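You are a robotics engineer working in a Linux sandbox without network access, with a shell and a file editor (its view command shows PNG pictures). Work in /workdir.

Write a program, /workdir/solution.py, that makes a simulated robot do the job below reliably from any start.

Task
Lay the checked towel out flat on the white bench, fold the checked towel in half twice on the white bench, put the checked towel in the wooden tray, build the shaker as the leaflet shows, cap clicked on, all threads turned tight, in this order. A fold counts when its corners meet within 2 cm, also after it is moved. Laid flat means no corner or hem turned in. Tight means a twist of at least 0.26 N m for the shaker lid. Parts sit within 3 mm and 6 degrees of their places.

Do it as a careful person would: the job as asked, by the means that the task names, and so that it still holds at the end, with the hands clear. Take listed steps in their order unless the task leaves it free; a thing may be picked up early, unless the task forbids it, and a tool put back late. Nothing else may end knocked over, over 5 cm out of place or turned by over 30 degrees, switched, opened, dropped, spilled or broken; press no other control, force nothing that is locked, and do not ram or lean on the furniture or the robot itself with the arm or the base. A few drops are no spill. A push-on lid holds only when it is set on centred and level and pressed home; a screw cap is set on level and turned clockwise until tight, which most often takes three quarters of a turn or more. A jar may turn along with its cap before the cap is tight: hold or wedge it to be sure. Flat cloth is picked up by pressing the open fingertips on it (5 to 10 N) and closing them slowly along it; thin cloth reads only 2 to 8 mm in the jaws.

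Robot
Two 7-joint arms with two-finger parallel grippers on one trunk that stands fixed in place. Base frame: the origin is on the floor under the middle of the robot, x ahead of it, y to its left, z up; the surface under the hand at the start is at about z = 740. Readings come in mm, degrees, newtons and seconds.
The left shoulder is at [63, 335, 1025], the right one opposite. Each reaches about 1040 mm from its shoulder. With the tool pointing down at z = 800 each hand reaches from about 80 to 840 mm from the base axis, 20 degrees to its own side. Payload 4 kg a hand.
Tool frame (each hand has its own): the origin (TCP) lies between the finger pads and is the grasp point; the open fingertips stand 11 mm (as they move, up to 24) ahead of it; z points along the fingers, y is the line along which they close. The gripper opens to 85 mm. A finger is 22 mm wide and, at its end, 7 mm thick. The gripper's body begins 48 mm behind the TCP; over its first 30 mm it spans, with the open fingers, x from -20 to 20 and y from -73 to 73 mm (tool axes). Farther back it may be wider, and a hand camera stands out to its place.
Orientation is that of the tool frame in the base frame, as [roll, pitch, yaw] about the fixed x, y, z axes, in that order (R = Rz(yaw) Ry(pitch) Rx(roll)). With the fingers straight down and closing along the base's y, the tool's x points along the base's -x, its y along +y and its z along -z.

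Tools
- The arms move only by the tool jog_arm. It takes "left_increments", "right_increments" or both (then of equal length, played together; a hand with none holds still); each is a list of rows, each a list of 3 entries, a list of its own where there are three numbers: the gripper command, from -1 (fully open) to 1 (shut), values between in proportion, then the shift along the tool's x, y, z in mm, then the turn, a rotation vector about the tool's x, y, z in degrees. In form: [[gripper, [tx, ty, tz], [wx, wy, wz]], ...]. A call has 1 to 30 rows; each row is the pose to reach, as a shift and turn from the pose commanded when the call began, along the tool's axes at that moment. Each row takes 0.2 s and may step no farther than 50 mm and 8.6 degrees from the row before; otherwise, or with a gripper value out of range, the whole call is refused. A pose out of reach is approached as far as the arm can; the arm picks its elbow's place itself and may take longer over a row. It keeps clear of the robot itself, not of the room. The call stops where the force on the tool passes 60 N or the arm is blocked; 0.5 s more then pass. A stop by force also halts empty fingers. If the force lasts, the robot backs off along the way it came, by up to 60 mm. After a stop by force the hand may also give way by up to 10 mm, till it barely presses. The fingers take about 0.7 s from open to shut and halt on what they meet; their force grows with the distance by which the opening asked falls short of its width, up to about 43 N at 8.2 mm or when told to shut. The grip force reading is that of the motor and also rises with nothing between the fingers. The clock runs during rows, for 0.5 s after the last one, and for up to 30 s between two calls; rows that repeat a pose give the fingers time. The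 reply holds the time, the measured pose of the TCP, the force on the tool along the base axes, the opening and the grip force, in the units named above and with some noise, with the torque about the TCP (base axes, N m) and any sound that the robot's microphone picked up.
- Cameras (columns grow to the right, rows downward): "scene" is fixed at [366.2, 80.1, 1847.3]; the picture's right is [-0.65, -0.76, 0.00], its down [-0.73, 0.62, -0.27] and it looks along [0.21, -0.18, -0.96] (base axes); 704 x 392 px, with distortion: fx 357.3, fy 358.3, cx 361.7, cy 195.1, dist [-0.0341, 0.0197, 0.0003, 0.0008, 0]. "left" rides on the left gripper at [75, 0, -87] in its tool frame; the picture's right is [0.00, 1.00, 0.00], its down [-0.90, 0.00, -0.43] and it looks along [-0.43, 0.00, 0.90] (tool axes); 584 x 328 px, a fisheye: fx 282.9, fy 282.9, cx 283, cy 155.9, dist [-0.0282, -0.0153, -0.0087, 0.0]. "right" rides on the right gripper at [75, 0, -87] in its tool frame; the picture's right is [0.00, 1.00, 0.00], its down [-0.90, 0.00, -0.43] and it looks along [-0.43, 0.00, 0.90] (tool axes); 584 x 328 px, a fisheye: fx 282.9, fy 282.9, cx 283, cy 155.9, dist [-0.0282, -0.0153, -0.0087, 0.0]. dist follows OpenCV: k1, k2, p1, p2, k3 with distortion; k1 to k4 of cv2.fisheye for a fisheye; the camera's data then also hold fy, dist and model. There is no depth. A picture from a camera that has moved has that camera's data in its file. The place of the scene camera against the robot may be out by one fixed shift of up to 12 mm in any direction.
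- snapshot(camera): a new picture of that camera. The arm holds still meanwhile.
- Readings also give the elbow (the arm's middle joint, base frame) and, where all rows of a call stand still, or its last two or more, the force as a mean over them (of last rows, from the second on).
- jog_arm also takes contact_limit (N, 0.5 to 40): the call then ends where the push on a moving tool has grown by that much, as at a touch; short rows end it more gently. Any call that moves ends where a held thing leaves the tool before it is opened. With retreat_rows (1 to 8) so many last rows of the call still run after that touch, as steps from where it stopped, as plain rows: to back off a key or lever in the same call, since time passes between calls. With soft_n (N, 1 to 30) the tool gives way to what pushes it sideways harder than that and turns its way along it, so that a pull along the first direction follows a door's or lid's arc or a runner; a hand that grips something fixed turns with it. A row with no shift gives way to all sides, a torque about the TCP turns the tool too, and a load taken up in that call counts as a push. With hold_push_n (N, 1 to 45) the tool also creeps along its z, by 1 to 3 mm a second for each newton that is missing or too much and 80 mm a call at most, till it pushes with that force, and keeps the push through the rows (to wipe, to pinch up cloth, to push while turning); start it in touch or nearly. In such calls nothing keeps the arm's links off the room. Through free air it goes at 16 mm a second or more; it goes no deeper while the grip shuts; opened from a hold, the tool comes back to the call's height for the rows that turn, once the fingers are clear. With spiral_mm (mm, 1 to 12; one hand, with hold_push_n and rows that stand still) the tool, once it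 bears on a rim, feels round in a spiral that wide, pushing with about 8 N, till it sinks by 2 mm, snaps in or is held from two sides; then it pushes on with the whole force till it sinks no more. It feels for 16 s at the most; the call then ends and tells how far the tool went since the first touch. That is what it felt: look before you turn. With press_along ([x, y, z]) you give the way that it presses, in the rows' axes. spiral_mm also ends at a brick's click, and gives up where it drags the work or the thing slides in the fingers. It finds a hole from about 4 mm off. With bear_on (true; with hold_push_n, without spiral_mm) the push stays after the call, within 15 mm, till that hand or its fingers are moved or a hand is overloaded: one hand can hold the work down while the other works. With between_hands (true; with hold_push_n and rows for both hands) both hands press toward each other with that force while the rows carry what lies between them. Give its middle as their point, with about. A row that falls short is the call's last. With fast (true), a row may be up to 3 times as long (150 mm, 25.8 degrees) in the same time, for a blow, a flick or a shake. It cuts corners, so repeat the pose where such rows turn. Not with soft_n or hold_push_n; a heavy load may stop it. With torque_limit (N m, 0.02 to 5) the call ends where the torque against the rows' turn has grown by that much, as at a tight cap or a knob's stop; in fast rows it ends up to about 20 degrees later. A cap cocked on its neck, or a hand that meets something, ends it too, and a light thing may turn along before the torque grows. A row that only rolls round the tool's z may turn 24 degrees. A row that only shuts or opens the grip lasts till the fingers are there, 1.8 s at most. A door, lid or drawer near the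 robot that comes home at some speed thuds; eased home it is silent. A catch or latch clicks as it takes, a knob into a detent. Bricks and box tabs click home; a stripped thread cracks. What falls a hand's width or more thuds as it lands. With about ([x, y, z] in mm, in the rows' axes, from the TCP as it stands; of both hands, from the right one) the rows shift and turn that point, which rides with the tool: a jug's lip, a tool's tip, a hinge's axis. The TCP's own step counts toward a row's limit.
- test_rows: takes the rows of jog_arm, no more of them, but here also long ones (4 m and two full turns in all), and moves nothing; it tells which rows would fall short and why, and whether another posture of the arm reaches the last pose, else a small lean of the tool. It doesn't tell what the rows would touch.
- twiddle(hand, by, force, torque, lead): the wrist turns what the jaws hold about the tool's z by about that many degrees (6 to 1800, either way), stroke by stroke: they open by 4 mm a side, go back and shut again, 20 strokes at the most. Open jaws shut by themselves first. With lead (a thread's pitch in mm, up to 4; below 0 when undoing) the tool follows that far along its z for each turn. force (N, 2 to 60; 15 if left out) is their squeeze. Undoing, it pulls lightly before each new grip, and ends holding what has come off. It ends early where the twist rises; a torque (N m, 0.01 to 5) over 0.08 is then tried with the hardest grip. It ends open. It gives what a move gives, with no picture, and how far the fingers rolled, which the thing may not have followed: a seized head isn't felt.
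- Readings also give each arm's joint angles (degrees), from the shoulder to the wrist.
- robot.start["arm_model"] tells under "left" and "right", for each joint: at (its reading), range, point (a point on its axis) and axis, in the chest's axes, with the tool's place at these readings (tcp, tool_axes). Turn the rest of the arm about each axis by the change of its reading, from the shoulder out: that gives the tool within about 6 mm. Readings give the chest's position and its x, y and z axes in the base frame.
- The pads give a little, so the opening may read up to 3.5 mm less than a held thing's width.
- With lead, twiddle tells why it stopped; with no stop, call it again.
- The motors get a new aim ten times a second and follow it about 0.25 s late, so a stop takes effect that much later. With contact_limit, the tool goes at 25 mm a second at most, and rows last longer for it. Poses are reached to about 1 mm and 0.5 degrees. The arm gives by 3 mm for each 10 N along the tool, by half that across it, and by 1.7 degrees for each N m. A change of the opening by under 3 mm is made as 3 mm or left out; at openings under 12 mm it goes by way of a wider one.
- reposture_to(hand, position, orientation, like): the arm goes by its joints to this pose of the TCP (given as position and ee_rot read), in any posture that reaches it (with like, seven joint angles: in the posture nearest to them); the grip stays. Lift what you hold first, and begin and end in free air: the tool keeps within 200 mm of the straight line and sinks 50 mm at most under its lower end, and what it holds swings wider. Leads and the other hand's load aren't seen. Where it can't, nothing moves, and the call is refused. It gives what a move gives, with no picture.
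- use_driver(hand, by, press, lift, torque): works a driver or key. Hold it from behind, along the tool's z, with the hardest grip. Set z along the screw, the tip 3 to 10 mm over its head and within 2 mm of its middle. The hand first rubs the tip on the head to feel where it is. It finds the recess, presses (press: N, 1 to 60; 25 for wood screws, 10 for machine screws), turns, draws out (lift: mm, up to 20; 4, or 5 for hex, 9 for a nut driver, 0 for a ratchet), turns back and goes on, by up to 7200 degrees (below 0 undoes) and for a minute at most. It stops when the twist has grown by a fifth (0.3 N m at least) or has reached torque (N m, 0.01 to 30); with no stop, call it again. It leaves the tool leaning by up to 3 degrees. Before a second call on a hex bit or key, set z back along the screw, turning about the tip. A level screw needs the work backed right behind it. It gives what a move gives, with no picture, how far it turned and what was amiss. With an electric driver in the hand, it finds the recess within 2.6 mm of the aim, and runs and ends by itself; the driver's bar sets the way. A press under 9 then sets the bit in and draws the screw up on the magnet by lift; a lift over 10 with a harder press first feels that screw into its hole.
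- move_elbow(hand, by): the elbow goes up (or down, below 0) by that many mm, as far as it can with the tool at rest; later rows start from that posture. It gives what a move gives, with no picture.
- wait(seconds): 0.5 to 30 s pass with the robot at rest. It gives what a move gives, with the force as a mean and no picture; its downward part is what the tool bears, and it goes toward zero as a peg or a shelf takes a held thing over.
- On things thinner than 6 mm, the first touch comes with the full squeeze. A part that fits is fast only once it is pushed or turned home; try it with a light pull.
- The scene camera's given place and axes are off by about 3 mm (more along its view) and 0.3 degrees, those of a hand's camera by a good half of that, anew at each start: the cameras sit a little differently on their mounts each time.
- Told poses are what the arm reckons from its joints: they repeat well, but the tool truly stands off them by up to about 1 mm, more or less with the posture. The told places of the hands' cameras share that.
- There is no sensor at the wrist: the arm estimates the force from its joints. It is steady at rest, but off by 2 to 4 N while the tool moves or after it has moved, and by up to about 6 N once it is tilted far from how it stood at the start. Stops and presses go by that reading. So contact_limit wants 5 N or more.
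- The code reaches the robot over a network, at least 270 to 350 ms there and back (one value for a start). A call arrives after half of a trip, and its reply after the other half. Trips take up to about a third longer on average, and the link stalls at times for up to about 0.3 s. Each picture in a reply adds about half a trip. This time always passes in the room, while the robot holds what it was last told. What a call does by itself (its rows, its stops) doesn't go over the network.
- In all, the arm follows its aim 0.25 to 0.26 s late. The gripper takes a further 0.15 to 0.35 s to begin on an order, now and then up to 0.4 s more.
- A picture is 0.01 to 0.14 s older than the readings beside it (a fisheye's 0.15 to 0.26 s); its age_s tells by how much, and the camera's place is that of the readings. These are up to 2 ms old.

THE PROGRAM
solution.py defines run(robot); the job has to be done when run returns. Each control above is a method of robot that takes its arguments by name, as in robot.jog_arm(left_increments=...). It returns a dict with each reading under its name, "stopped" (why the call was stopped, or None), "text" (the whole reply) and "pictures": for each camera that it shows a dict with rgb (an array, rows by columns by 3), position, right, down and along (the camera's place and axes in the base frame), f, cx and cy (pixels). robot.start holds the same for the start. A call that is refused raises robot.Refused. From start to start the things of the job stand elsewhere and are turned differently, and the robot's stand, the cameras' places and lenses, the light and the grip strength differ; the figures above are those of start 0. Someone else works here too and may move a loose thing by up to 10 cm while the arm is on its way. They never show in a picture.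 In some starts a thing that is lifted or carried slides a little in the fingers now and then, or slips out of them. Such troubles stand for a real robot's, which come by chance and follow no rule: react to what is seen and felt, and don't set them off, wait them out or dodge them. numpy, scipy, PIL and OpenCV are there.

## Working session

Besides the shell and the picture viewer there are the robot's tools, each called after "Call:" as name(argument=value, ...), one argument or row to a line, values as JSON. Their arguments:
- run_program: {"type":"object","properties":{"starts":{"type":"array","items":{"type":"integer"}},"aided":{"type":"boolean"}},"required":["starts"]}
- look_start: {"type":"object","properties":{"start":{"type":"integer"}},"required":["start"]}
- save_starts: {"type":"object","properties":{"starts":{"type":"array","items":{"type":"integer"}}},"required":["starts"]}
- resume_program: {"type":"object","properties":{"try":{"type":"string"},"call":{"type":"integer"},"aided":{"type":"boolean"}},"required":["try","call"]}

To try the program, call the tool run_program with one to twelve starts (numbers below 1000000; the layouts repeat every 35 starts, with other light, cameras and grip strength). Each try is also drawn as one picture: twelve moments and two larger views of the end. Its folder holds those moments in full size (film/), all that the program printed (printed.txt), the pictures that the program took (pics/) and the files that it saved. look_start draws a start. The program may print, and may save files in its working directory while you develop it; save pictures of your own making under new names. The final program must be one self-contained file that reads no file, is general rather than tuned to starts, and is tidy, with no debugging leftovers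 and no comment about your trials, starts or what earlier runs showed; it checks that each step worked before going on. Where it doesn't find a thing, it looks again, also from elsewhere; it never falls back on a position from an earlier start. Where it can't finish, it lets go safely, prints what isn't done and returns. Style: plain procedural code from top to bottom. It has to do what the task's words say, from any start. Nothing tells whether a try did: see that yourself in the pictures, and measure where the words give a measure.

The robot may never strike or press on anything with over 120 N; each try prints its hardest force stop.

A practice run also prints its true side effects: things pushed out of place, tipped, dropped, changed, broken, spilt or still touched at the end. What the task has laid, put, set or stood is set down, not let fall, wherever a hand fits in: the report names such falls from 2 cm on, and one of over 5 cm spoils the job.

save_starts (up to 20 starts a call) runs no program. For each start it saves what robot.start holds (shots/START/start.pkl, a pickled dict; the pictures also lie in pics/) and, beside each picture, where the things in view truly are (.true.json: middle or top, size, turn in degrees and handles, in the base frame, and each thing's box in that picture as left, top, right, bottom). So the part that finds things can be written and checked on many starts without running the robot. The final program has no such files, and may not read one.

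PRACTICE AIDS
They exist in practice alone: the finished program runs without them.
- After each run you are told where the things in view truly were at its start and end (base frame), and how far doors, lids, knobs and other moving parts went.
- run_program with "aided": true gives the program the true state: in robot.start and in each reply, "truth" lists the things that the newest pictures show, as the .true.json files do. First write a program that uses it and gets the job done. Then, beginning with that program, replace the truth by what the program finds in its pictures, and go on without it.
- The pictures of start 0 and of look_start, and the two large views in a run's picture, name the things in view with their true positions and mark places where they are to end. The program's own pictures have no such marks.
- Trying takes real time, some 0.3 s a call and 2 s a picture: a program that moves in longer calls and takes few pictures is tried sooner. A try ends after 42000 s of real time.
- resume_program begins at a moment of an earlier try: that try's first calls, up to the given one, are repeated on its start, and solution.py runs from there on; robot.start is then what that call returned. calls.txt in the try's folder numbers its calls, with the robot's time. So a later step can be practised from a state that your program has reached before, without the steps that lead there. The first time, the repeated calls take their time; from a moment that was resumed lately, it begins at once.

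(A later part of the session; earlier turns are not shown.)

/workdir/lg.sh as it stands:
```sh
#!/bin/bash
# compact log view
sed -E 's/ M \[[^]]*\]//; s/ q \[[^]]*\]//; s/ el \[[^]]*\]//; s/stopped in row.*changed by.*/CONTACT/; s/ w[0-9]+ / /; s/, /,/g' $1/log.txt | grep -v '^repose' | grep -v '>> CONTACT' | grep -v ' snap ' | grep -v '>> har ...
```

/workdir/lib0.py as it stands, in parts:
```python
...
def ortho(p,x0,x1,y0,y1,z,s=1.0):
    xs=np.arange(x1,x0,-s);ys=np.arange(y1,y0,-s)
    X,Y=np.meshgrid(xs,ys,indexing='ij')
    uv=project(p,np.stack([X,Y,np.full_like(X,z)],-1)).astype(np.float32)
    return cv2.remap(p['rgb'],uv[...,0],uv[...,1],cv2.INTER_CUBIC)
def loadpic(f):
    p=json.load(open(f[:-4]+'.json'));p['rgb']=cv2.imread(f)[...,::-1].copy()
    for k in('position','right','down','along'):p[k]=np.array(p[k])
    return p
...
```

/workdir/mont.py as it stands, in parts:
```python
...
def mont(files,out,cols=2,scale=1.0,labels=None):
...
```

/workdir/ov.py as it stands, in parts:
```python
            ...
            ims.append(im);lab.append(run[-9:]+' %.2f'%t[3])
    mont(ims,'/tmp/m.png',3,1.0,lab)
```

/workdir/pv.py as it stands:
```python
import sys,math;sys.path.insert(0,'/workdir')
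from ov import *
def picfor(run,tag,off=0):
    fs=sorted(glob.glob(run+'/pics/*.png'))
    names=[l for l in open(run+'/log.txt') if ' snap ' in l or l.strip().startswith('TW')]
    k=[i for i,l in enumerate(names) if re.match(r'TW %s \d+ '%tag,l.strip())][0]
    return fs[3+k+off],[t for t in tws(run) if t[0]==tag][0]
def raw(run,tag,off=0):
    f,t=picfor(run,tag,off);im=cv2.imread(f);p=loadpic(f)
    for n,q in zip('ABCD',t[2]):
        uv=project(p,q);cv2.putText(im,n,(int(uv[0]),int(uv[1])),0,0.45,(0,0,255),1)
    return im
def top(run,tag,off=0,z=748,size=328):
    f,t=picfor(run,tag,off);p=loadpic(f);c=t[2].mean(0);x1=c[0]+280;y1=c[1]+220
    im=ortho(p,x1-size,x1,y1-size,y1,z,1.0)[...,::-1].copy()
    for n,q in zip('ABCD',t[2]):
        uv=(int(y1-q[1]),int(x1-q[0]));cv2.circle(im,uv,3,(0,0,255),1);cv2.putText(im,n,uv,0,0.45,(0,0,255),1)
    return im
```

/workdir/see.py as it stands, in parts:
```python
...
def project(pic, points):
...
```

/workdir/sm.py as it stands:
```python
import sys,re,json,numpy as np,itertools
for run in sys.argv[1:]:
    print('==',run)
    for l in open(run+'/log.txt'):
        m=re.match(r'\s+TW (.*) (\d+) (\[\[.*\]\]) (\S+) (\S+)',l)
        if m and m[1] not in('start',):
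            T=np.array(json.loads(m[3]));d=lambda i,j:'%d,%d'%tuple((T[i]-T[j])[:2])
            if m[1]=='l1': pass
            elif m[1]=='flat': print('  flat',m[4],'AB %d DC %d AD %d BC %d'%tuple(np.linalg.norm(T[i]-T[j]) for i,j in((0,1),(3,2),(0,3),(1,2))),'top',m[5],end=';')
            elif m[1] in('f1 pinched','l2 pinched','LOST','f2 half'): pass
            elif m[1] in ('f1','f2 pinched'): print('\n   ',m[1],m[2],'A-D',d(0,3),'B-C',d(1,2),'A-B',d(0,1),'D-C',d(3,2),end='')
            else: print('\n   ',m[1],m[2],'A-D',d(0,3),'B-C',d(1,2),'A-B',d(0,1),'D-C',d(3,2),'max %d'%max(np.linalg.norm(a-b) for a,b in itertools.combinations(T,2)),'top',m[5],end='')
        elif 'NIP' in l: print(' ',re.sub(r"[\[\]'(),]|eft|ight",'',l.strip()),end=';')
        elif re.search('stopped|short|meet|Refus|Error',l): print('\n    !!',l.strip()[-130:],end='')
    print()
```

Call:
run_program(
  starts=[0,1,2,9,24,20,27,5,7,11],
  aided=true,
)

```text
start 0: the program ran to its end; ended at 201 s after 83 calls; force stops 0; side effects: none; picture: runs/022_start0/film.png
truly, at the start (base frame, mm): checked towel middle [554.0, -120.0, 743.0], its own corners [[347.0, 43.0, 744.0], [586.0, -129.0, 743.0], [723.0, -298.0, 741.0], [488.0, -103.0, 742.0]], 57% lying open; white bench top [680.0, 210.0, 740.0], turned -90.0 degrees; linen tray top [576.0, 215.0, 746.0], turned -75.0 degrees; shaker bottle middle [656.0, -438.0, 823.0], turned -16.0 degrees; wire mixing ball middle [441.0, -326.0, 768.0], turned -88.0 degrees; strainer middle [531.0, -323.0, 767.0], turned -88.0 degrees; carry ring middle [533.0, -407.0, 752.0], turned -88.0 degrees; shaker lid middle [409.0, -460.0, 764.0], turned -154.0 degrees; spout cap middle [663.0, -356.0, 758.0], turned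 114.0 degrees; grey draining board middle [533.0, -365.0, 746.0], turned -88.0 degrees; wooden tray middle [576.0, 215.0, 752.0], turned -75.0 degrees
truly, at the end (base frame, mm): checked towel middle [485.0, -81.0, 746.0], its own corners [[377.0, 8.0, 742.0], [372.0, -42.0, 743.0], [363.0, -47.0, 742.0], [379.0, -19.0, 743.0]], 28% lying open; white bench top [680.0, 210.0, 740.0], turned -90.0 degrees; linen tray top [576.0, 215.0, 746.0], turned -75.0 degrees; shaker bottle middle [656.0, -438.0, 823.0], turned -16.0 degrees; wire mixing ball middle [441.0, -326.0, 768.0], turned -88.0 degrees; strainer middle [531.0, -323.0, 767.0], turned -88.0 degrees; carry ring middle [533.0, -407.0, 752.0], turned -88.0 degrees; shaker lid middle [409.0, -460.0, 764.0], turned -154.0 degrees; spout cap middle [663.0, -356.0, 758.0], turned 114.0 degrees; grey draining board middle [533.0, -365.0, 746.0], turned -88.0 degrees; wooden tray middle [576.0, 215.0, 752.0], turned -75.0 degrees; shaker leaflet middle [897.0, -165.0, 873.0], turned -95.0 degrees
EXC RuntimeError: lost

start 1: the program ran to its end; ended at 208 s after 84 calls; force stops 0; side effects: none; picture: runs/022_start1/film.png
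truly, at the start (base frame, mm): checked towel middle [604.0, -120.0, 743.0], its own corners [[397.0, 43.0, 744.0], [636.0, -129.0, 743.0], [773.0, -298.0, 741.0], [538.0, -103.0, 742.0]], 57% lying open; white bench top [730.0, 210.0, 740.0], turned -90.0 degrees; linen tray top [607.0, 223.0, 746.0], turned -98.0 degrees; shaker bottle middle [650.0, -398.0, 823.0], turned -90.0 degrees; wire mixing ball middle [470.0, -318.0, 768.0], turned -90.0 degrees; strainer middle [560.0, -318.0, 767.0], turned -90.0 degrees; carry ring middle [558.0, -402.0, 752.0], turned -90.0 degrees; shaker lid middle [446.0, -442.0, 765.0], turned -126.0 degrees; spout cap middle [748.0, -433.0, 750.0], turned 161.0 degrees; grey draining board middle [560.0, -360.0, 746.0], turned -90.0 degrees
truly, at the end (base frame, mm): checked towel middle [576.0, 203.0, 762.0], its own corners [[462.0, 132.0, 741.0], [519.0, 305.0, 747.0], [511.0, 279.0, 747.0], [480.0, 112.0, 755.0]], 25% lying open; white bench top [730.0, 210.0, 740.0], turned -90.0 degrees; linen tray top [607.0, 223.0, 746.0], turned -98.0 degrees; shaker bottle middle [649.0, -406.0, 823.0], turned -91.0 degrees; wire mixing ball middle [471.0, -322.0, 768.0], turned -91.0 degrees; strainer middle [561.0, -324.0, 767.0], turned -91.0 degrees; carry ring middle [557.0, -408.0, 752.0], turned -91.0 degrees; shaker lid middle [444.0, -444.0, 765.0], turned -125.0 degrees; spout cap middle [748.0, -433.0, 750.0], turned 161.0 degrees; wooden tray middle [607.0, 223.0, 752.0], turned -98.0 degrees; grey draining board middle [560.0, -366.0, 746.0], turned -91.0 degrees; pink t-shirt middle [571.0, 483.0, 773.0], its own corners (two of the hem, then the upper outer ends) [[566.0, 485.0, 768.0], [570.0, 457.0, 741.0], [589.0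, 532.0, 741.0], [615.0, 384.0, 741.0]], the middle of its top edge [643.0, 473.0, 742.0], 18% lying open

start 2: the program ran to its end; ended at 210 s after 84 calls; force stops 0; side effects: none; picture: runs/022_start2/film.png
truly, at the start (base frame, mm): checked towel middle [604.0, -220.0, 743.0], its own corners [[397.0, -57.0, 744.0], [636.0, -229.0, 743.0], [773.0, -398.0, 741.0], [538.0, -203.0, 742.0]], 57% lying open; white bench top [730.0, 110.0, 740.0], turned -90.0 degrees; linen tray top [698.0, 138.0, 746.0], turned -99.0 degrees; shaker bottle middle [668.0, -516.0, 823.0], turned -124.0 degrees; wire mixing ball middle [470.0, -418.0, 768.0], turned -90.0 degrees; strainer middle [560.0, -418.0, 767.0], turned -90.0 degrees; carry ring middle [558.0, -502.0, 752.0], turned -90.0 degrees; shaker lid middle [427.0, -483.0, 767.0], turned -173.0 degrees; spout cap middle [472.0, -562.0, 750.0], turned -161.0 degrees; wooden tray middle [698.0, 138.0, 752.0], turned -99.0 degrees; grey draining board middle [560.0, -460.0, 746.0], turned -90.0 degrees
truly, at the end (base frame, mm): checked towel middle [499.0, -190.0, 748.0], its own corners [[417.0, -88.0, 741.0], [370.0, -176.0, 737.0], [385.0, -177.0, 741.0], [401.0, -116.0, 741.0]], 29% lying open; white bench top [730.0, 110.0, 740.0], turned -90.0 degrees; linen tray top [698.0, 138.0, 746.0], turned -99.0 degrees; shaker bottle middle [668.0, -516.0, 823.0], turned -124.0 degrees; wire mixing ball middle [470.0, -418.0, 768.0], turned -90.0 degrees; strainer middle [560.0, -418.0, 767.0], turned -90.0 degrees; carry ring middle [558.0, -502.0, 752.0], turned -90.0 degrees; shaker lid middle [427.0, -483.0, 767.0], turned -173.0 degrees; spout cap middle [472.0, -562.0, 750.0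], turned -161.0 degrees; grey draining board middle [560.0, -460.0, 746.0], turned -90.0 degrees; wooden tray middle [698.0, 138.0, 752.0], turned -99.0 degrees; shaker leaflet middle [943.0, -322.0, 873.0], turned -91.0 degrees
EXC RuntimeError: lost

start 9: the program ran to its end; ended at 212 s after 86 calls; force stops 0; side effects: none; picture: runs/022_start9/film.png
truly, at the start (base frame, mm): checked towel middle [504.0, -220.0, 743.0], its own corners [[297.0, -57.0, 744.0], [536.0, -229.0, 743.0], [673.0, -398.0, 741.0], [438.0, -203.0, 742.0]], 57% lying open; white bench top [630.0, 110.0, 740.0], turned -90.0 degrees; linen tray top [483.0, 143.0, 746.0], turned -94.0 degrees; shaker bottle middle [601.0, -507.0, 823.0], turned 33.0 degrees; wire mixing ball middle [379.0, -415.0, 768.0], turned -90.0 degrees; strainer middle [469.0, -415.0, 767.0], turned -90.0 degrees; carry ring middle [468.0, -499.0, 752.0], turned -90.0 degrees; shaker lid middle [371.0, -499.0, 767.0], turned -90.0 degrees; spout cap middle [554.0, -415.0, 758.0], turned -90.0 degrees; wooden tray middle [483.0, 143.0, 752.0], turned -94.0 degrees; grey draining board middle [469.0, -457.0, 746.0], turned -90.0 degrees; shaker leaflet middle [805.0, -263.0, 873.0], turned -89.0 degrees
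truly, at the end (base frame, mm): checked towel middle [434.0, -172.0, 747.0], its own corners [[367.0, -78.0, 741.0], [364.0, -118.0, 744.0], [287.0, -141.0, 742.0], [292.0, -113.0, 745.0]], 30% lying open; white bench top [630.0, 110.0, 740.0], turned -90.0 degrees; linen tray top [483.0, 143.0, 746.0], turned -94.0 degrees; shaker bottle middle [601.0, -507.0, 823.0], turned 33.0 degrees; wire mixing ball middle [379.0, -415.0, 768.0], turned -90.0 degrees; strainer middle [470.0, -416.0, 767.0], turned -90.0 degrees; carry ring middle [468.0, -499.0, 752.0], turned -90.0 degrees; shaker lid middle [371.0, -499.0, 767.0], turned -90.0 degrees; spout cap middle [554.0, -415.0, 758.0], turned -90.0 degrees; grey draining board middle [469.0, -457.0, 746.0], turned -90.0 degrees; shaker leaflet middle [805.0, -263.0, 873.0], turned -89.0 degrees; wooden tray middle [483.0, 143.0, 752.0], turned -94.0 degrees
EXC RuntimeError: lost

start 24: the program ran to its end; ended at 223 s after 84 calls; force stops 0; side effects: none; picture: runs/022_start24/film.png
truly, at the start (base frame, mm): checked towel middle [504.0, -170.0, 743.0], its own corners [[297.0, -7.0, 744.0], [536.0, -179.0, 743.0], [673.0, -348.0, 741.0], [438.0, -153.0, 742.0]], 57% lying open; white bench top [630.0, 160.0, 740.0], turned -90.0 degrees; linen tray top [548.0, 128.0, 746.0], turned -99.0 degrees; shaker bottle middle [550.0, -448.0, 823.0], turned -90.0 degrees; wire mixing ball middle [370.0, -368.0, 768.0], turned -90.0 degrees; strainer middle [647.0, -388.0, 759.0], turned 102.0 degrees; carry ring middle [467.0, -454.0, 752.0], turned 167.0 degrees; shaker lid middle [375.0, -457.0, 767.0], turned -180.0 degrees; spout cap middle [680.0, -467.0, 750.0], turned -64.0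 degrees; wooden tray middle [548.0, 128.0, 752.0], turned -99.0 degrees; grey draining board middle [460.0, -410.0, 746.0], turned -90.0 degrees
truly, at the end (base frame, mm): checked towel middle [544.0, 116.0, 752.0], its own corners [[439.0, 214.0, 747.0], [417.0, 119.0, 747.0], [461.0, 207.0, 750.0], [445.0, 212.0, 749.0]], 29% lying open; white bench top [630.0, 160.0, 740.0], turned -90.0 degrees; linen tray top [548.0, 129.0, 746.0], turned -98.0 degrees; shaker bottle middle [550.0, -448.0, 823.0], turned -90.0 degrees; wire mixing ball middle [370.0, -368.0, 768.0], turned -90.0 degrees; strainer middle [647.0, -388.0, 759.0], turned 102.0 degrees; carry ring middle [467.0, -454.0, 752.0], turned 167.0 degrees; shaker lid middle [375.0, -457.0, 767.0], turned -180.0 degrees; spout cap middle [680.0, -467.0, 750.0], turned -64.0 degrees; wooden tray middle [548.0, 129.0, 752.0], turned -98.0 degrees; grey draining board middle [460.0, -410.0, 746.0], turned -90.0 degrees; pink t-shirt middle [471.0, 433.0, 773.0], its own corners (two of the hem, then the upper outer ends) [[466.0, 435.0, 768.0], [470.0, 407.0, 741.0], [489.0, 482.0, 741.0], [515.0, 334.0, 741.0]], the middle of its top edge [543.0, 423.0, 742.0], 18% lying open

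start 20: the program ran to its end; ended at 223 s after 90 calls; force stops 0; side effects: none; picture: runs/022_start20/film.png
truly, at the start (base frame, mm): checked towel middle [454.0, -170.0, 743.0], its own corners [[247.0, -7.0, 744.0], [486.0, -179.0, 743.0], [623.0, -348.0, 741.0], [388.0, -153.0, 742.0]], 57% lying open; white bench top [580.0, 160.0, 740.0], turned -90.0 degrees; linen tray top [465.0, 153.0, 746.0], turned -93.0 degrees; shaker bottle middle [637.0, -453.0, 815.0], turned 126.0 degrees; wire mixing ball middle [359.0, -403.0, 767.0], turned -75.0 degrees; strainer middle [398.0, -375.0, 767.0], turned -94.0 degrees; carry ring middle [390.0, -458.0, 752.0], turned -94.0 degrees; shaker lid middle [245.0, -492.0, 763.0], turned 131.0 degrees; spout cap middle [268.0, -394.0, 758.0], turned 14.0 degrees; grey draining board middle [395.0, -416.0, 746.0], turned -94.0 degrees; wooden tray middle [465.0, 153.0, 752.0], turned -93.0 degrees; shaker leaflet middle [762.0, -171.0, 873.0], turned -93.0 degrees
truly, at the end (base frame, mm): checked towel middle [373.0, -130.0, 745.0], its own corners [[269.0, -30.0, 741.0], [257.0, -131.0, 741.0], [274.0, -99.0, 762.0], [272.0, -32.0, 743.0]], 31% lying open; white bench top [580.0, 160.0, 740.0], turned -90.0 degrees; linen tray top [465.0, 153.0, 746.0], turned -93.0 degrees; shaker bottle middle [637.0, -453.0, 815.0], turned 126.0 degrees; wire mixing ball middle [359.0, -403.0, 767.0], turned -75.0 degrees; strainer middle [398.0, -375.0, 767.0], turned -94.0 degrees; carry ring middle [390.0, -458.0, 752.0], turned -94.0 degrees; shaker lid middle [245.0, -492.0, 763.0], turned 131.0 degrees; spout cap middle [268.0, -394.0, 758.0], turned 14.0 degrees; grey draining board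 middle [395.0, -416.0, 746.0], turned -94.0 degrees; shaker leaflet middle [766.0, -171.0, 873.0], turned -93.0 degrees; wooden tray middle [465.0, 153.0, 752.0], turned -93.0 degrees
EXC RuntimeError: lost

start 27: the program ran to its end; ended at 208 s after 83 calls; force stops 0; side effects: none; picture: runs/022_start27/film.png
truly, at the start (base frame, mm): checked towel middle [604.0, -70.0, 743.0], its own corners [[397.0, 93.0, 744.0], [636.0, -79.0, 743.0], [773.0, -248.0, 741.0], [538.0, -53.0, 742.0]], 57% lying open; white bench top [730.0, 260.0, 740.0], turned -90.0 degrees; linen tray top [641.0, 288.0, 746.0], turned -82.0 degrees; shaker bottle middle [646.0, -349.0, 823.0], turned -88.0 degrees; wire mixing ball middle [464.0, -275.0, 768.0], turned -88.0 degrees; strainer middle [554.0, -272.0, 767.0], turned -88.0 degrees; carry ring middle [555.0, -356.0, 752.0], turned -88.0 degrees; shaker lid middle [404.0, -348.0, 764.0], turned 65.0 degrees; spout cap middle [828.0, -358.0, 750.0], turned -16.0 degrees; grey draining board middle [555.0, -314.0, 746.0], turned -88.0 degrees; wooden tray middle [641.0, 288.0, 752.0], turned -82.0 degrees
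truly, at the end (base frame, mm): checked towel middle [519.0, -24.0, 749.0], its own corners [[462.0, 78.0, 741.0], [433.0, 29.0, 748.0], [366.0, -1.0, 738.0], [386.0, 26.0, 741.0]], 29% lying open; white bench top [730.0, 260.0, 740.0], turned -90.0 degrees; linen tray top [641.0, 288.0, 746.0], turned -82.0 degrees; shaker bottle middle [646.0, -349.0, 823.0], turned -88.0 degrees; wire mixing ball middle [464.0, -275.0, 768.0], turned -88.0 degrees; strainer middle [554.0, -272.0, 767.0], turned -88.0 degrees; carry ring middle [555.0, -356.0, 752.0], turned -88.0 degrees; shaker lid middle [404.0, -348.0, 764.0], turned 65.0 degrees; spout cap middle [828.0, -358.0, 750.0], turned -16.0 degrees; grey draining board middle [555.0, -314.0, 746.0], turned -88.0 degrees; wooden tray middle [641.0, 288.0, 752.0], turned -82.0 degrees; shaker leaflet middle [946.0, -87.0, 873.0], turned -92.0 degrees
EXC RuntimeError: lost

start 5: the program ran to its end; ended at 227 s after 93 calls; force stops 0; side effects: none; picture: runs/022_start5/film.png
truly, at the start (base frame, mm): checked towel middle [604.0, -170.0, 743.0], its own corners [[397.0, -7.0, 744.0], [636.0, -179.0, 743.0], [773.0, -348.0, 741.0], [538.0, -153.0, 742.0]], 57% lying open; white bench top [730.0, 160.0, 740.0], turned -90.0 degrees; linen tray top [548.0, 141.0, 746.0], turned -89.0 degrees; shaker bottle middle [650.0, -448.0, 823.0], turned -90.0 degrees; wire mixing ball middle [401.0, -376.0, 759.0], turned -83.0 degrees; strainer middle [560.0, -368.0, 767.0], turned -90.0 degrees; carry ring middle [558.0, -452.0, 752.0], turned -90.0 degrees; shaker lid middle [462.0, -452.0, 767.0], turned -90.0 degrees; spout cap middle [783.0, -435.0, 750.0], turned 170.0 degrees; wooden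 tray middle [548.0, 141.0, 752.0], turned -89.0 degrees; grey draining board middle [560.0, -410.0, 746.0], turned -90.0 degrees
truly, at the end (base frame, mm): checked towel middle [555.0, 124.0, 753.0], its own corners [[421.0, 221.0, 747.0], [413.0, 118.0, 747.0], [453.0, 134.0, 749.0], [466.0, 180.0, 748.0]], 31% lying open; white bench top [730.0, 160.0, 740.0], turned -90.0 degrees; linen tray top [548.0, 141.0, 746.0], turned -89.0 degrees; shaker bottle middle [650.0, -448.0, 823.0], turned -90.0 degrees; wire mixing ball middle [401.0, -376.0, 759.0], turned -83.0 degrees; strainer middle [560.0, -368.0, 767.0], turned -90.0 degrees; carry ring middle [558.0, -452.0, 752.0], turned -90.0 degrees; shaker lid middle [462.0, -452.0, 767.0], turned -90.0 degrees; spout cap middle [783.0, -435.0, 750.0], turned 170.0 degrees; wooden tray middle [548.0, 141.0, 752.0], turned -89.0 degrees; grey draining board middle [560.0, -410.0, 746.0], turned -90.0 degrees; pink t-shirt middle [571.0, 433.0, 773.0], its own corners (two of the hem, then the upper outer ends) [[566.0, 435.0, 768.0], [570.0, 407.0, 741.0], [589.0, 482.0, 741.0], [615.0, 334.0, 741.0]], the middle of its top edge [643.0, 423.0, 742.0], 18% lying open

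start 7: the program ran to its end; ended at 242 s after 88 calls; force stops 0; side effects: none; picture: runs/022_start7/film.png
truly, at the start (base frame, mm): checked towel middle [554.0, -120.0, 743.0], its own corners [[347.0, 43.0, 744.0], [586.0, -129.0, 743.0], [723.0, -298.0, 741.0], [488.0, -103.0, 742.0]], 57% lying open; white bench top [680.0, 210.0, 740.0], turned -90.0 degrees; linen tray top [652.0, 212.0, 746.0], turned -116.0 degrees; shaker bottle middle [618.0, -389.0, 823.0], turned -174.0 degrees; wire mixing ball middle [386.0, -332.0, 767.0], turned -121.0 degrees; strainer middle [503.0, -319.0, 767.0], turned -91.0 degrees; carry ring middle [501.0, -403.0, 752.0], turned -91.0 degrees; shaker lid middle [404.0, -402.0, 767.0], turned -91.0 degrees; spout cap middle [588.0, -320.0, 758.0], turned -91.0 degrees; grey draining board middle [503.0, -361.0, 746.0], turned -91.0 degrees; wooden tray middle [652.0, 212.0, 752.0], turned -116.0 degrees
truly, at the end (base frame, mm): checked towel middle [503.0, -74.0, 745.0], its own corners [[401.0, 18.0, 741.0], [385.0, -36.0, 741.0], [410.0, -11.0, 747.0], [400.0, 16.0, 742.0]], 28% lying open; white bench top [680.0, 210.0, 740.0], turned -90.0 degrees; linen tray top [652.0, 212.0, 746.0], turned -116.0 degrees; shaker bottle middle [618.0, -390.0, 823.0], turned -174.0 degrees; wire mixing ball middle [386.0, -332.0, 767.0], turned -121.0 degrees; strainer middle [505.0, -322.0, 767.0], turned -94.0 degrees; carry ring middle [501.0, -403.0, 752.0], turned -91.0 degrees; shaker lid middle [404.0, -402.0, 767.0], turned -91.0 degrees; spout cap middle [588.0, -320.0, 758.0], turned -91.0 degrees; grey draining board middle [503.0, -361.0, 746.0], turned -91.0 degrees; shaker leaflet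 middle [877.0, -229.0, 873.0], turned -92.0 degrees; wooden tray middle [652.0, 212.0, 752.0], turned -116.0 degrees
EXC RuntimeError: lost

start 11: the program ran to its end; ended at 288 s after 97 calls; force stops 0; side effects: none; picture: runs/022_start11/film.png
truly, at the start (base frame, mm): checked towel middle [504.0, -220.0, 743.0], its own corners [[297.0, -57.0, 744.0], [536.0, -229.0, 743.0], [673.0, -398.0, 741.0], [438.0, -203.0, 742.0]], 57% lying open; white bench top [630.0, 110.0, 740.0], turned -90.0 degrees; linen tray top [595.0, 62.0, 746.0], turned -88.0 degrees; shaker bottle middle [550.0, -451.0, 823.0], turned -75.0 degrees; wire mixing ball middle [338.0, -453.0, 767.0], turned 34.0 degrees; strainer middle [460.0, -418.0, 767.0], turned -90.0 degrees; carry ring middle [458.0, -502.0, 752.0], turned -90.0 degrees; shaker lid middle [343.0, -545.0, 764.0], turned 120.0 degrees; spout cap middle [663.0, -490.0, 750.0], turned 34.0 degrees; grey draining board middle [460.0, -460.0, 746.0], turned -90.0 degrees; wooden tray middle [595.0, 62.0, 752.0], turned -88.0 degrees
truly, at the end (base frame, mm): checked towel middle [430.0, -175.0, 749.0], its own corners [[366.0, -82.0, 741.0], [343.0, -137.0, 744.0], [275.0, -157.0, 741.0], [290.0, -130.0, 741.0]], 30% lying open; white bench top [630.0, 110.0, 740.0], turned -90.0 degrees; linen tray top [627.0, 69.0, 746.0], turned -86.0 degrees; shaker bottle middle [550.0, -451.0, 823.0], turned -75.0 degrees; wire mixing ball middle [338.0, -453.0, 767.0], turned 34.0 degrees; strainer middle [460.0, -418.0, 767.0], turned -90.0 degrees; carry ring middle [458.0, -502.0, 752.0], turned -90.0 degrees; shaker lid middle [342.0, -545.0, 764.0], turned 120.0 degrees; spout cap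 middle [663.0, -490.0, 750.0], turned 34.0 degrees; grey draining board middle [460.0, -460.0, 746.0], turned -90.0 degrees; wooden tray middle [627.0, 69.0, 752.0], turned -86.0 degrees; shaker leaflet middle [830.0, -311.0, 873.0], turned -88.0 degrees
EXC RuntimeError: lost
```

```bash
cd /workdir; sed -i "s/if m\[1\] in('l1','flat'): print('  ',m\[1\],m\[4\],end=';')/if m[1]=='l1': pass\n            elif m[1]=='flat': print('  flat',m[4],'AB %d DC %d AD %d BC %d'%tuple(np.linalg.norm(T[i]-T[j]) for i,j in((0,1),(3,2),(0,3),(1,2))),'top',m[5],end=';')/; s/in('f1 pinched',)/in('f1 pinched','l2 pinched','LOST','f2 half')/" sm.py; python sm.py runs/022_start{0,1,2,9,24,20,27,5,7,11} | sed 's/NIP 50[^;]*;//' | grep -v raise; grep -h "tips" runs/022_*/log.txt
```

```text
== runs/022_start0
    NIP 38 l 2.1 42.9 r 2.1 40.5;  flat 1.0 AB 304 DC 316 AD 450 BC 444 top 750.0;  NIP 44 l 2.3 41.7 r 2.3 42.5;
    f1 43 A-D 2,4 B-C 0,11 A-B 2,309 D-C 0,316  NIP scoop 2.1 40.0 2.1 43.0;
    f2 pinched 51 A-D -1,6 B-C 0,7 A-B 1,311 D-C 2,312
    f2 up 54 A-D 13,19 B-C 22,-17 A-B -9,293 D-C 0,257 max 293 top 995.0
    f2 shut 59 A-D 36,23 B-C -7,23 A-B 67,19 D-C 24,19 max 73 top 999.0
    f2 laid 63 A-D 0,28 B-C -2,8 A-B 27,54 D-C 25,34 max 66 top 788.0
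    !! , approached as far as the arm can: row 1 (row 1: the arm can't take that pose from this posture; short by 0.0 mm and 3.0 degrees)
    !! reach, approached as far as the arm can: row 6 (row 6: joint 6 at its end (1 is at the shoulder); short by 5.0 mm and 2.0 degrees)
    f2 69 A-D -1,28 B-C -1,8 A-B 25,55 D-C 25,35 max 67 top 767.0  NIP scoop 2.1 43.3;
    t pinched 74 A-D -1,28 B-C 7,5 A-B 10,51 D-C 18,28 max 58 top 773.0  NIP scoop 2.1 44.0;
    t pinched 80 A-D -2,27 B-C 9,5 A-B 5,50 D-C 16,28 max 56 top 773.0
    !! RuntimeError: lost
== runs/022_start1
    NIP 46 l 2.4 40.6 r 2.8 40.0;
    !! reach, approached as far as the arm can: row 8 (row 8: joint 4 at its end (1 is at the shoulder); short by 8.0 mm and 0.0 degrees)  flat 0.99 AB 284 DC 315 AD 450 BC 439 top 758.0;  NIP 44 l 2.4 39.5 r 2.4 39.7;
    !! reach, approached as far as the arm can: row 7 (row 7: joint 4 at its end (1 is at the shoulder); short by 9.0 mm and 0.0 degrees)
    f1 43 A-D 1,5 B-C -1,9 A-B 5,310 D-C 3,314  NIP scoop 2.1 37.4 2.1 40.0;
    f2 pinched 52 A-D 3,7 B-C -3,11 A-B 4,311 D-C -2,315
    f2 up 55 A-D -1,15 B-C 10,9 A-B -7,306 D-C 4,300 max 315 top 999.0
    f2 shut 60 A-D 0,11 B-C -29,-4 A-B 54,39 D-C 25,24 max 66 top 999.0
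    f2 laid 64 A-D 0,8 B-C -29,-39 A-B 37,86 D-C 8,39 max 93 top 792.0
    !! , approached as far as the arm can: row 1 (row 1: the arm can't take that pose from this posture; short by 0.0 mm and 3.0 degrees)
    !! h, approached as far as the arm can: row 6 (row 6: joint 4, 6 at its end (1 is at the shoulder); short by 11.0 mm and 4.0 degrees)
    f2 70 A-D -2,7 B-C -26,-32 A-B 19,70 D-C -5,31 max 72 top 775.0  NIP scoop 6.3 31.6;
    t pinched 75 A-D -2,7 B-C -22,-34 A-B 19,70 D-C -1,29 max 72 top 775.0
    t up 77 A-D -4,5 B-C -11,-23 A-B -33,-2 D-C -40,-30 max 62 top 1010.0
    !! reach, approached as far as the arm can: row 6 (row 6: joint 4 at its end (1 is at the shoulder); short by 4.0 mm and 0.0 degrees)
    stowed 84 A-D -18,20 B-C 8,26 A-B -57,-173 D-C -31,-167 max 197 top 796.0
== runs/022_start2
    NIP 42 l 2.5 32.6 r 2.5 33.1;  flat 1.0 AB 308 DC 316 AD 450 BC 448 top 754.0;  NIP 44 l 2.5 33.0 r 2.5 33.0;
    f1 44 A-D 0,6 B-C 0,6 A-B 4,315 D-C 4,315
    !!  -100] el [414, 165, 1180] stopped in row 3 (right hand): the held thing left the tool; the commanded pose is now the measured one
    !! , 62] el [419, -212, 1209] stopped in row 3 (right hand): the held thing left the tool; the commanded pose is now the measured one  NIP scoop 2.1 32.4 2.1 29.4;
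    f2 pinched 52 A-D -2,6 B-C -4,5 A-B 5,315 D-C 3,314
    f2 up 55 A-D 4,22 B-C 20,-25 A-B 15,311 D-C 31,264 max 311 top 998.0
    f2 shut 60 A-D 9,17 B-C -25,19 A-B 45,41 D-C 11,43 max 63 top 998.0
    f2 laid 64 A-D 32,34 B-C -20,-13 A-B 62,104 D-C 10,57 max 122 top 783.0
    !! >> left hand out of reach, approached as far as the arm can: row 1 (row 1: the arm is stretched; short by 0.0 mm and 3.0 degrees)
    !! each, approached as far as the arm can: row 4 (row 4: joint 4 at its end (1 is at the shoulder); short by 16.0 mm and 6.0 degrees)
    f2 70 A-D 24,32 B-C -15,4 A-B 54,88 D-C 15,60 max 103 top 775.0  NIP scoop 2.1 32.6;
    t pinched 75 A-D 23,30 B-C -12,6 A-B 53,87 D-C 18,63 max 101 top 769.0  NIP scoop 2.1 32.9;
    t pinched 81 A-D 16,28 B-C -15,2 A-B 47,87 D-C 16,61 max 98 top 770.0
    !! RuntimeError: lost
== runs/022_start9
    NIP 38 l 0.0 33.8 r 1.6 41.8;  NIP 44 l 2.0 41.8;  flat 0.99 AB 290 DC 313 AD 442 BC 425 top 756.0;  NIP 44 l 2.3 41.7 r 2.3 41.6;
    f1 46 A-D 83,6 B-C 96,22 A-B -9,299 D-C 4,315  NIP scoop 2.0 41.8 2.0 42.1;
    f2 pinched 54 A-D 82,6 B-C 94,21 A-B -9,299 D-C 3,314
    f2 up 57 A-D 26,-5 B-C 41,7 A-B 8,290 D-C 23,302 max 307 top 998.0
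    f2 shut 62 A-D 45,-12 B-C 44,1 A-B 85,52 D-C 84,65 max 153 top 999.0
    f2 laid 66 A-D 77,34 B-C 73,21 A-B 24,57 D-C 20,44 max 124 top 783.0
    !! >> left hand out of reach, approached as far as the arm can: row 5 (row 5: the arm is stretched; short by 15.0 mm and 5.0 degrees)
    f2 72 A-D 76,36 B-C 71,23 A-B 20,59 D-C 15,46 max 122 top 781.0  NIP scoop 3.1 41.5;
    t pinched 77 A-D 75,36 B-C 78,27 A-B 10,49 D-C 13,40 max 116 top 781.0  NIP scoop 2.0 41.3;
    t pinched 83 A-D 75,35 B-C 78,22 A-B 3,40 D-C 6,27 max 102 top 781.0
    !! RuntimeError: lost
== runs/022_start24
    NIP 46 l 2.5 34.6 r 2.5 34.5;  flat 0.99 AB 307 DC 314 AD 451 BC 447 top 754.0;  NIP 44 l 2.5 34.4 r 2.5 35.2;
    f1 44 A-D 0,7 B-C -1,9 A-B 2,312 D-C 1,314  NIP scoop 2.0 30.7 10.9 31.2;
    f2 pinched 52 A-D 0,9 B-C -5,9 A-B -1,313 D-C -6,313
    f2 up 55 A-D 3,20 B-C 0,28 A-B -17,273 D-C -20,281 max 302 top 998.0
    f2 shut 60 A-D 19,16 B-C -16,-33 A-B 46,48 D-C 11,-1 max 66 top 1001.0
    f2 laid 64 A-D 0,12 B-C -41,-72 A-B 43,88 D-C 2,4 max 97 top 795.0
    !! each, approached as far as the arm can: row 6 (row 6: joint 6 at its end (1 is at the shoulder); short by 10.0 mm and 4.0 degrees)
    f2 70 A-D -2,12 B-C -38,-73 A-B 33,88 D-C -3,3 max 93 top 785.0  NIP scoop 4.8 34.2;
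    t pinched 75 A-D -1,12 B-C -24,-63 A-B 20,78 D-C -3,3 max 80 top 773.0
    t up 77 A-D 6,6 B-C -3,-97 A-B 19,103 D-C 10,0 max 105 top 1014.0
    stowed 84 A-D -6,2 B-C -44,-88 A-B 22,95 D-C -16,5 max 98 top 785.0
== runs/022_start20
    NIP 42 l 0.0 25.7 r 2.0 32.0;  NIP 48 l 2.4 31.9;  flat 1.0 AB 304 DC 315 AD 442 BC 450 top 755.0;  NIP 44 l 2.4 32.0 r 2.4 31.5;
    f1 48 A-D -1,6 B-C -3,10 A-B 2,312 D-C 0,316
    !! , -83] el [359, 188, 1285] stopped in row 3 (right hand): the held thing left the tool; the commanded pose is now the measured one
    !! , 45] el [350, -180, 1290] stopped in row 3 (right hand): the held thing left the tool; the commanded pose is now the measured one  NIP scoop 2.0 31.8 2.0 31.9;
    f2 pinched 56 A-D -1,6 B-C -3,10 A-B 4,311 D-C 2,315
    f2 up 59 A-D 3,4 B-C 16,-13 A-B -37,293 D-C -24,276 max 295 top 998.0
    f2 shut 64 A-D 25,16 B-C -20,23 A-B 51,34 D-C 6,41 max 65 top 999.0
    f2 laid 68 A-D -4,2 B-C -18,-36 A-B 34,110 D-C 20,72 max 115 top 778.0
    !! each, approached as far as the arm can: row 7 (row 7: joint 6 at its end (1 is at the shoulder); short by 10.0 mm and 3.0 degrees)
    f2 74 A-D -3,2 B-C -17,-31 A-B 16,100 D-C 2,67 max 101 top 773.0  NIP scoop 0.0 25.6;
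    t pinched 81 A-D -3,2 B-C -17,-31 A-B 12,101 D-C -2,68 max 101 top 772.0  NIP scoop 0.0 23.7;
    t pinched 87 A-D -3,2 B-C -18,-32 A-B 12,101 D-C -3,67 max 101 top 773.0
    !! RuntimeError: lost
== runs/022_start27
    NIP 44 l 2.6 27.7 r 2.6 27.6;  flat 1.0 AB 312 DC 316 AD 456 BC 445 top 757.0;  NIP 44 l 2.6 27.6 r 2.6 27.6;
    f1 43 A-D 80,6 B-C 78,6 A-B 4,315 D-C 2,315  NIP scoop 1.9 27.5 1.9 27.5;
    f2 pinched 51 A-D 68,7 B-C 68,7 A-B 1,315 D-C 1,315
    f2 up 54 A-D 15,16 B-C 6,3 A-B 6,303 D-C -3,290 max 312 top 999.0
    f2 shut 59 A-D 24,9 B-C 48,2 A-B 74,49 D-C 98,42 max 148 top 1000.0
    f2 laid 63 A-D 74,49 B-C 57,28 A-B 33,47 D-C 16,26 max 118 top 783.0
    !! each, approached as far as the arm can: row 7 (row 7: joint 6 at its end (1 is at the shoulder); short by 11.0 mm and 4.0 degrees)
    f2 69 A-D 74,54 B-C 63,30 A-B 27,50 D-C 16,26 max 120 top 774.0  NIP scoop 3.2 28.0;
    t pinched 74 A-D 75,53 B-C 65,30 A-B 29,49 D-C 19,26 max 123 top 777.0  NIP scoop 3.2 27.3;
    t pinched 80 A-D 76,53 B-C 65,30 A-B 29,49 D-C 18,26 max 123 top 781.0
    !! RuntimeError: lost
== runs/022_start5
    NIP 44 l 1.4 23.8 r 2.4 25.1;  flat 0.99 AB 295 DC 315 AD 421 BC 443 top 759.0;  NIP 44 l 2.4 24.5 r 2.0 24.8;
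    !! each, approached as far as the arm can: row 8 (row 8: joint 4 at its end (1 is at the shoulder); short by 12.0 mm and 0.0 degrees)
    f1 44 A-D 2,39 B-C -28,47 A-B 9,307 D-C -21,315  NIP scoop 2.4 23.2 2.0 22.4;
    f2 pinched 52 A-D -3,39 B-C -29,45 A-B 3,308 D-C -23,314
    f2 up 55 A-D -10,33 B-C 25,21 A-B -30,304 D-C 5,292 max 325 top 997.0
    f2 shut 60 A-D -18,40 B-C -37,-2 A-B 30,73 D-C 11,31 max 81 top 1001.0
    f2 laid 64 A-D -14,39 B-C -31,-63 A-B 48,153 D-C 31,51 max 161 top 782.0
    !! , approached as far as the arm can: row 1 (row 1: the arm can't take that pose from this posture; short by 0.0 mm and 4.0 degrees)
    !! each, approached as far as the arm can: row 5 (row 5: joint 4 at its end (1 is at the shoulder); short by 14.0 mm and 5.0 degrees)
    f2 70 A-D -13,40 B-C -42,-49 A-B 52,139 D-C 23,50 max 148 top 799.0  NIP scoop 3.1 25.2;
    t pinched 77 A-D -10,42 B-C -42,-44 A-B 53,135 D-C 21,49 max 145 top 773.0  NIP scoop 3.7 24.9;
    t pinched 84 A-D -13,42 B-C -32,-43 A-B 37,134 D-C 18,49 max 139 top 777.0
    t up 86 A-D 14,40 B-C -6,-17 A-B 43,91 D-C 23,34 max 101 top 1026.0
    stowed 93 A-D -45,41 B-C -40,-16 A-B 8,103 D-C 13,46 max 103 top 788.0
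== runs/022_start7
    NIP 46 l 2.5 33.1 r 2.1 32.4;  flat 0.99 AB 300 DC 314 AD 447 BC 439 top 756.0;  NIP 44 l 2.5 32.0 r 2.5 32.1;
    f1 45 A-D 1,5 B-C -4,9 A-B 6,309 D-C 1,313  NIP scoop 2.1 32.6 2.1 32.8;
    f2 pinched 53 A-D 1,6 B-C -3,10 A-B 1,310 D-C -3,314
    f2 up 56 A-D 1,5 B-C 30,-13 A-B 1,301 D-C 30,283 max 301 top 997.0
    f2 shut 61 A-D 16,9 B-C -27,28 A-B 36,21 D-C -7,40 max 49 top 998.0
    f2 laid 65 A-D 4,1 B-C -17,-23 A-B 40,82 D-C 19,58 max 91 top 783.0
    !! , approached as far as the arm can: row 1 (row 1: the arm can't take that pose from this posture; short by 0.0 mm and 3.0 degrees)
    !! reach, approached as far as the arm can: row 6 (row 6: joint 6 at its end (1 is at the shoulder); short by 5.0 mm and 2.0 degrees)
    f2 71 A-D 3,1 B-C -19,-22 A-B 39,80 D-C 17,57 max 89 top 770.0  NIP scoop 2.1 32.6;
    t pinched 77 A-D 2,2 B-C -24,-23 A-B 15,57 D-C -11,32 max 58 top 770.0  NIP scoop 2.1 25.3;
    t pinched 85 A-D 2,1 B-C -24,-24 A-B 15,52 D-C -11,27 max 54 top 778.0
    !! RuntimeError: lost
== runs/022_start11
    NIP 38 l 0.0 31.9 r 2.5 39.6;  NIP 44 l 0.0 32.3;  NIP 50 l 1.5 39.7;  flat 0.97 AB 296 DC 315 AD 432 BC 449 top 758.0;  NIP 44 l 2.5 38.3 r 2.5 40.3;
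    f1 54 A-D 80,7 B-C 84,6 A-B 0,316 D-C 4,315
    !! 3, -92] el [367, 160, 1258] stopped in row 1 (left hand): the held thing left the tool; the commanded pose is now the measured one
    !! 2, 50] el [372, -209, 1280] stopped in row 1 (left hand): the held thing left the tool; the commanded pose is now the measured one  NIP scoop 2.0 40.0 2.0 39.6;
    f2 pinched 63 A-D 78,8 B-C 80,7 A-B -3,315 D-C -1,314
    f2 up 66 A-D 6,8 B-C 40,8 A-B -4,305 D-C 30,305 max 321 top 999.0
    f2 shut 71 A-D 35,14 B-C 46,12 A-B 71,62 D-C 82,60 max 154 top 1000.0
    f2 laid 75 A-D 78,40 B-C 68,17 A-B 29,51 D-C 19,28 max 118 top 780.0
    !! >> left hand out of reach, approached as far as the arm can: row 5 (row 5: the arm is stretched; short by 16.0 mm and 5.0 degrees)
    f2 81 A-D 75,46 B-C 68,20 A-B 22,54 D-C 15,28 max 116 top 780.0  NIP scoop 2.0 39.9;
    t pinched 88 A-D 76,47 B-C 69,20 A-B 23,54 D-C 16,27 max 118 top 776.0  NIP scoop 2.0 39.6;
    t pinched 94 A-D 76,47 B-C 69,20 A-B 22,54 D-C 15,27 max 117 top 774.0
    !! RuntimeError: lost
   >> tips [29.04245916 -0.50897218 -0.06283157]
   >> tips [29.16742292 -1.36303023  0.17937291]
   >> tips [28.43471941 -0.13484833  0.85295303]
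   >> tips [28.72648441 -0.95305106  0.27886641]
   >> tips [28.70313664 -2.2437642   0.07357807]
   >> tips [29.45590849  0.07500035  0.74191922]
   >> tips [29.4351633  -0.03525191  1.22075371]
   >> tips [30.69434745 -0.31582162  1.1       ]
   >> tips [28.79321223 -1.09930548  0.99924024]
   >> tips [29.15094505 -1.33614499  1.46368485]
```

```bash
cd /workdir && python - <<'E'
from pv import *
def crop(run,tag,off=0,size=330):
    f,t=picfor(run,tag,off);im=cv2.imread(f);p=loadpic(f)
    c=t[2].mean(0)+[30,-40,90]
    u=project(p,c);s=np.linalg.norm(project(p,c+[0,200,0])-u)*1.1
    k=size/(2*s)
    M=np.array([[k,0,size/2-k*u[0]],[0,k,size/2-k*u[1]]])
    im=cv2.warpAffine(im,M,(size,size),flags=cv2.INTER_CUBIC)
    for n,q in zip('ABCD',t[2]):
        uv=M@np.r_[project(p,q),1];cv2.putText(im,n,(int(uv[0]),int(uv[1])),0,0.45,(0,0,255),1)
    return im
def top2(run,tag,size=330):
    f,t=picfor(run,tag);p=loadpic(f);c=t[2].mean(0);x1=c[0]+270;y1=c[1]+110
    im=ortho(p,x1-size,x1,y1-size,y1,748,1.0)[...,::-1].copy()
    for n,q in zip('ABCD',t[2]):
        uv=(int(y1-q[1]),int(x1-q[0]));cv2.circle(im,uv,3,(0,0,255),1);cv2.putText(im,n,uv,0,0.45,(0,0,255),1)
    return im
ims=[];lab=[]
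for s in (0,7,20,24):
    r='runs/022_start%d'%s
    for tag in ('f2 up','f2 half','f2 shut'):
        ims.append(crop(r,tag));lab.append('%d %s'%(s,tag))
    ims.append(top2(r,'f2'));lab.append('f2')
mont(ims,'/tmp/m.png',4,1.0,lab)
E
grep -h -E "TW f2" runs/022_start{0,7}/log.txt; ./lg.sh runs/022_start0 | tail -42 | cut -c1-150 | head -30
```

```text
   TW f2 pinched 51 [[351, 60, 741], [350, -251, 741], [350, -258, 742], [352, 54, 743]] 0.48 764.0
   TW f2 up 54 [[445, 53, 763], [454, -240, 766], [432, -223, 761], [432, 34, 768]] 0.09 995.0
   TW f2 half 56 [[441, 29, 768], [289, -152, 765], [304, -148, 761], [436, 10, 773]] 0.09 1000.0
   TW f2 shut 59 [[458, 2, 768], [391, -17, 766], [398, -40, 762], [422, -21, 772]] 0.08 999.0
   TW f2 laid 63 [[380, 9, 743], [353, -45, 741], [355, -53, 741], [380, -19, 743]] 0.27 788.0
   TW f2 69 [[392, 9, 743], [367, -46, 741], [368, -54, 741], [393, -19, 743]] 0.29 767.0
   TW f2 pinched 53 [[351, 61, 741], [350, -249, 741], [353, -259, 741], [350, 55, 743]] 0.48 763.0
   TW f2 up 56 [[431, 59, 765], [430, -242, 769], [400, -229, 767], [430, 54, 779]] 0.08 997.0
   TW f2 half 58 [[437, 34, 767], [287, -130, 768], [298, -100, 768], [436, 27, 779]] 0.09 998.0
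   TW f2 shut 61 [[449, 7, 767], [413, -14, 769], [440, -42, 766], [433, -2, 780]] 0.08 998.0
   TW f2 laid 65 [[392, 14, 741], [352, -68, 741], [369, -45, 762], [388, 13, 742]] 0.28 783.0
   TW f2 71 [[407, 14, 741], [368, -66, 741], [387, -44, 763], [404, 13, 742]] 0.3 770.0
61 t 155.3 r [570.0,-90.8,790.5] [156.4,27.7,-101.4] F [-21.4,0.2,3.6] gap 2.1 42.9 
   TW f2 laid 63 [[380,9,743],[353,-45,741],[355,-53,741],[380,-19,743]] 0.27 788.0
64 t 159.3 l [606.3,-67.9,782.6] [-159.6,28.2,101.4] F [1.7,-0.3,-0.3] gap 8.0 0.1 
    >> left hand out of reach,approached as far as the arm can: row 1 (row 1: the arm can't take that pose from this posture; short by 0.0 mm and 3.0 
65 t 162.6 r [619.3,-137.4,857.4] [156.5,27.7,-101.1] F [-1.7,-1.2,1.2] gap 16.0 0.1 
66 t 164.8 l [554.1,-1.8,878.3] [-159.3,28.1,101.2] F [-2.0,0.8,-0.7] gap 8.0 0.0 
66 t 164.8 r [590.5,-207.6,956.1] [156.4,27.7,-101.1] F [0.0,-0.7,1.1] gap 16.0 0.1 
67 t 166.4 r [479.2,-269.4,1050.7] [156.7,27.8,-101.1] F [-1.5,0.1,0.1] gap 16.0 0.1 
68 t 169.9 l [548.4,-79.3,965.9] [-174.9,-9.8,91.3] F [-1.1,1.1,-0.8] gap 85.3 0.0 
    >> left hand out of reach,approached as far as the arm can: row 6 (row 6: joint 6 at its end (1 is at the shoulder); short by 5.0 mm and 2.0 degre
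   TW f2 69 [[392,9,743],[367,-46,741],[368,-54,741],[393,-19,743]] 0.29 767.0
   >> far edge [618.  -74.4] [1. 0.] 158.0
70 t 172.3 l [615.9,-74.9,825.5] [-173.8,0.1,89.9] F [-1.0,1.2,-1.4] gap 68.5 0.0 
71 t 174.2 l [615.7,-73.7,763.7] [-173.8,0.1,89.9] F [-1.9,0.6,-0.2] gap 68.5 0.1 
72 t 177.4 l [593.7,-74.8,767.1] [-168.4,0.2,90.3] F [1.7,1.7,7.1] gap 12.0 9.9 
73 t 180.2 l [591.4,-74.8,768.3] [-168.2,0.1,90.3] F [-1.8,1.2,4.3] gap 2.1 43.3 
   NIP scoop [(2.1,43.3)]
   TW t pinched 74 [[386,7,743],[376,-44,742],[369,-49,741],[387,-21,743]] 0.27 773.0
75 t 184.2 l [597.6,-74.4,823.9] [-168.2,0.1,90.3] F [-1.0,0.5,-0.3] gap 39.9 0.0 
76 t 185.8 l [613.9,-74.5,821.0] [-174.4,-0.4,90.0] F [-0.4,1.8,-0.6] gap 77.9 0.1 
77 t 187.6 l [614.6,-74.8,761.2] [-174.8,-0.1,90.0] F [-0.8,1.2,-0.6] gap 77.9 0.1 
78 t 191.1 l [586.7,-73.9,766.0] [-168.4,0.3,89.9] F [2.0,1.1,3.6] gap 12.8 2.5 
79 t 193.7 l [584.5,-75.0,766.4] [-167.9,0.4,89.7] F [0.4,0.2,1.5] gap 2.1 44.0 
   NIP scoop [(2.1,44.0)]
   TW t pinched 80 [[376,7,742],[371,-43,743],[362,-48,742],[378,-20,743]] 0.26 773.0
81 t 197.4 l [591.1,-73.9,825.6] [-168.0,0.4,89.7] F [-0.5,-0.1,-2.0] gap 39.9 0.2 
82 t 200.2 l [546.0,-74.9,1022.7] [-179.8,-0.2,90.0] F [-0.7,0.7,-2.2] gap 0.0 33.8 
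   TW LOST 83 [[377,8,742],[372,-42,743],[363,-47,742],[379,-19,743]] 0.28 768.0
Traceback (most recent call last):
  File "solution.py",line 160,in run
```

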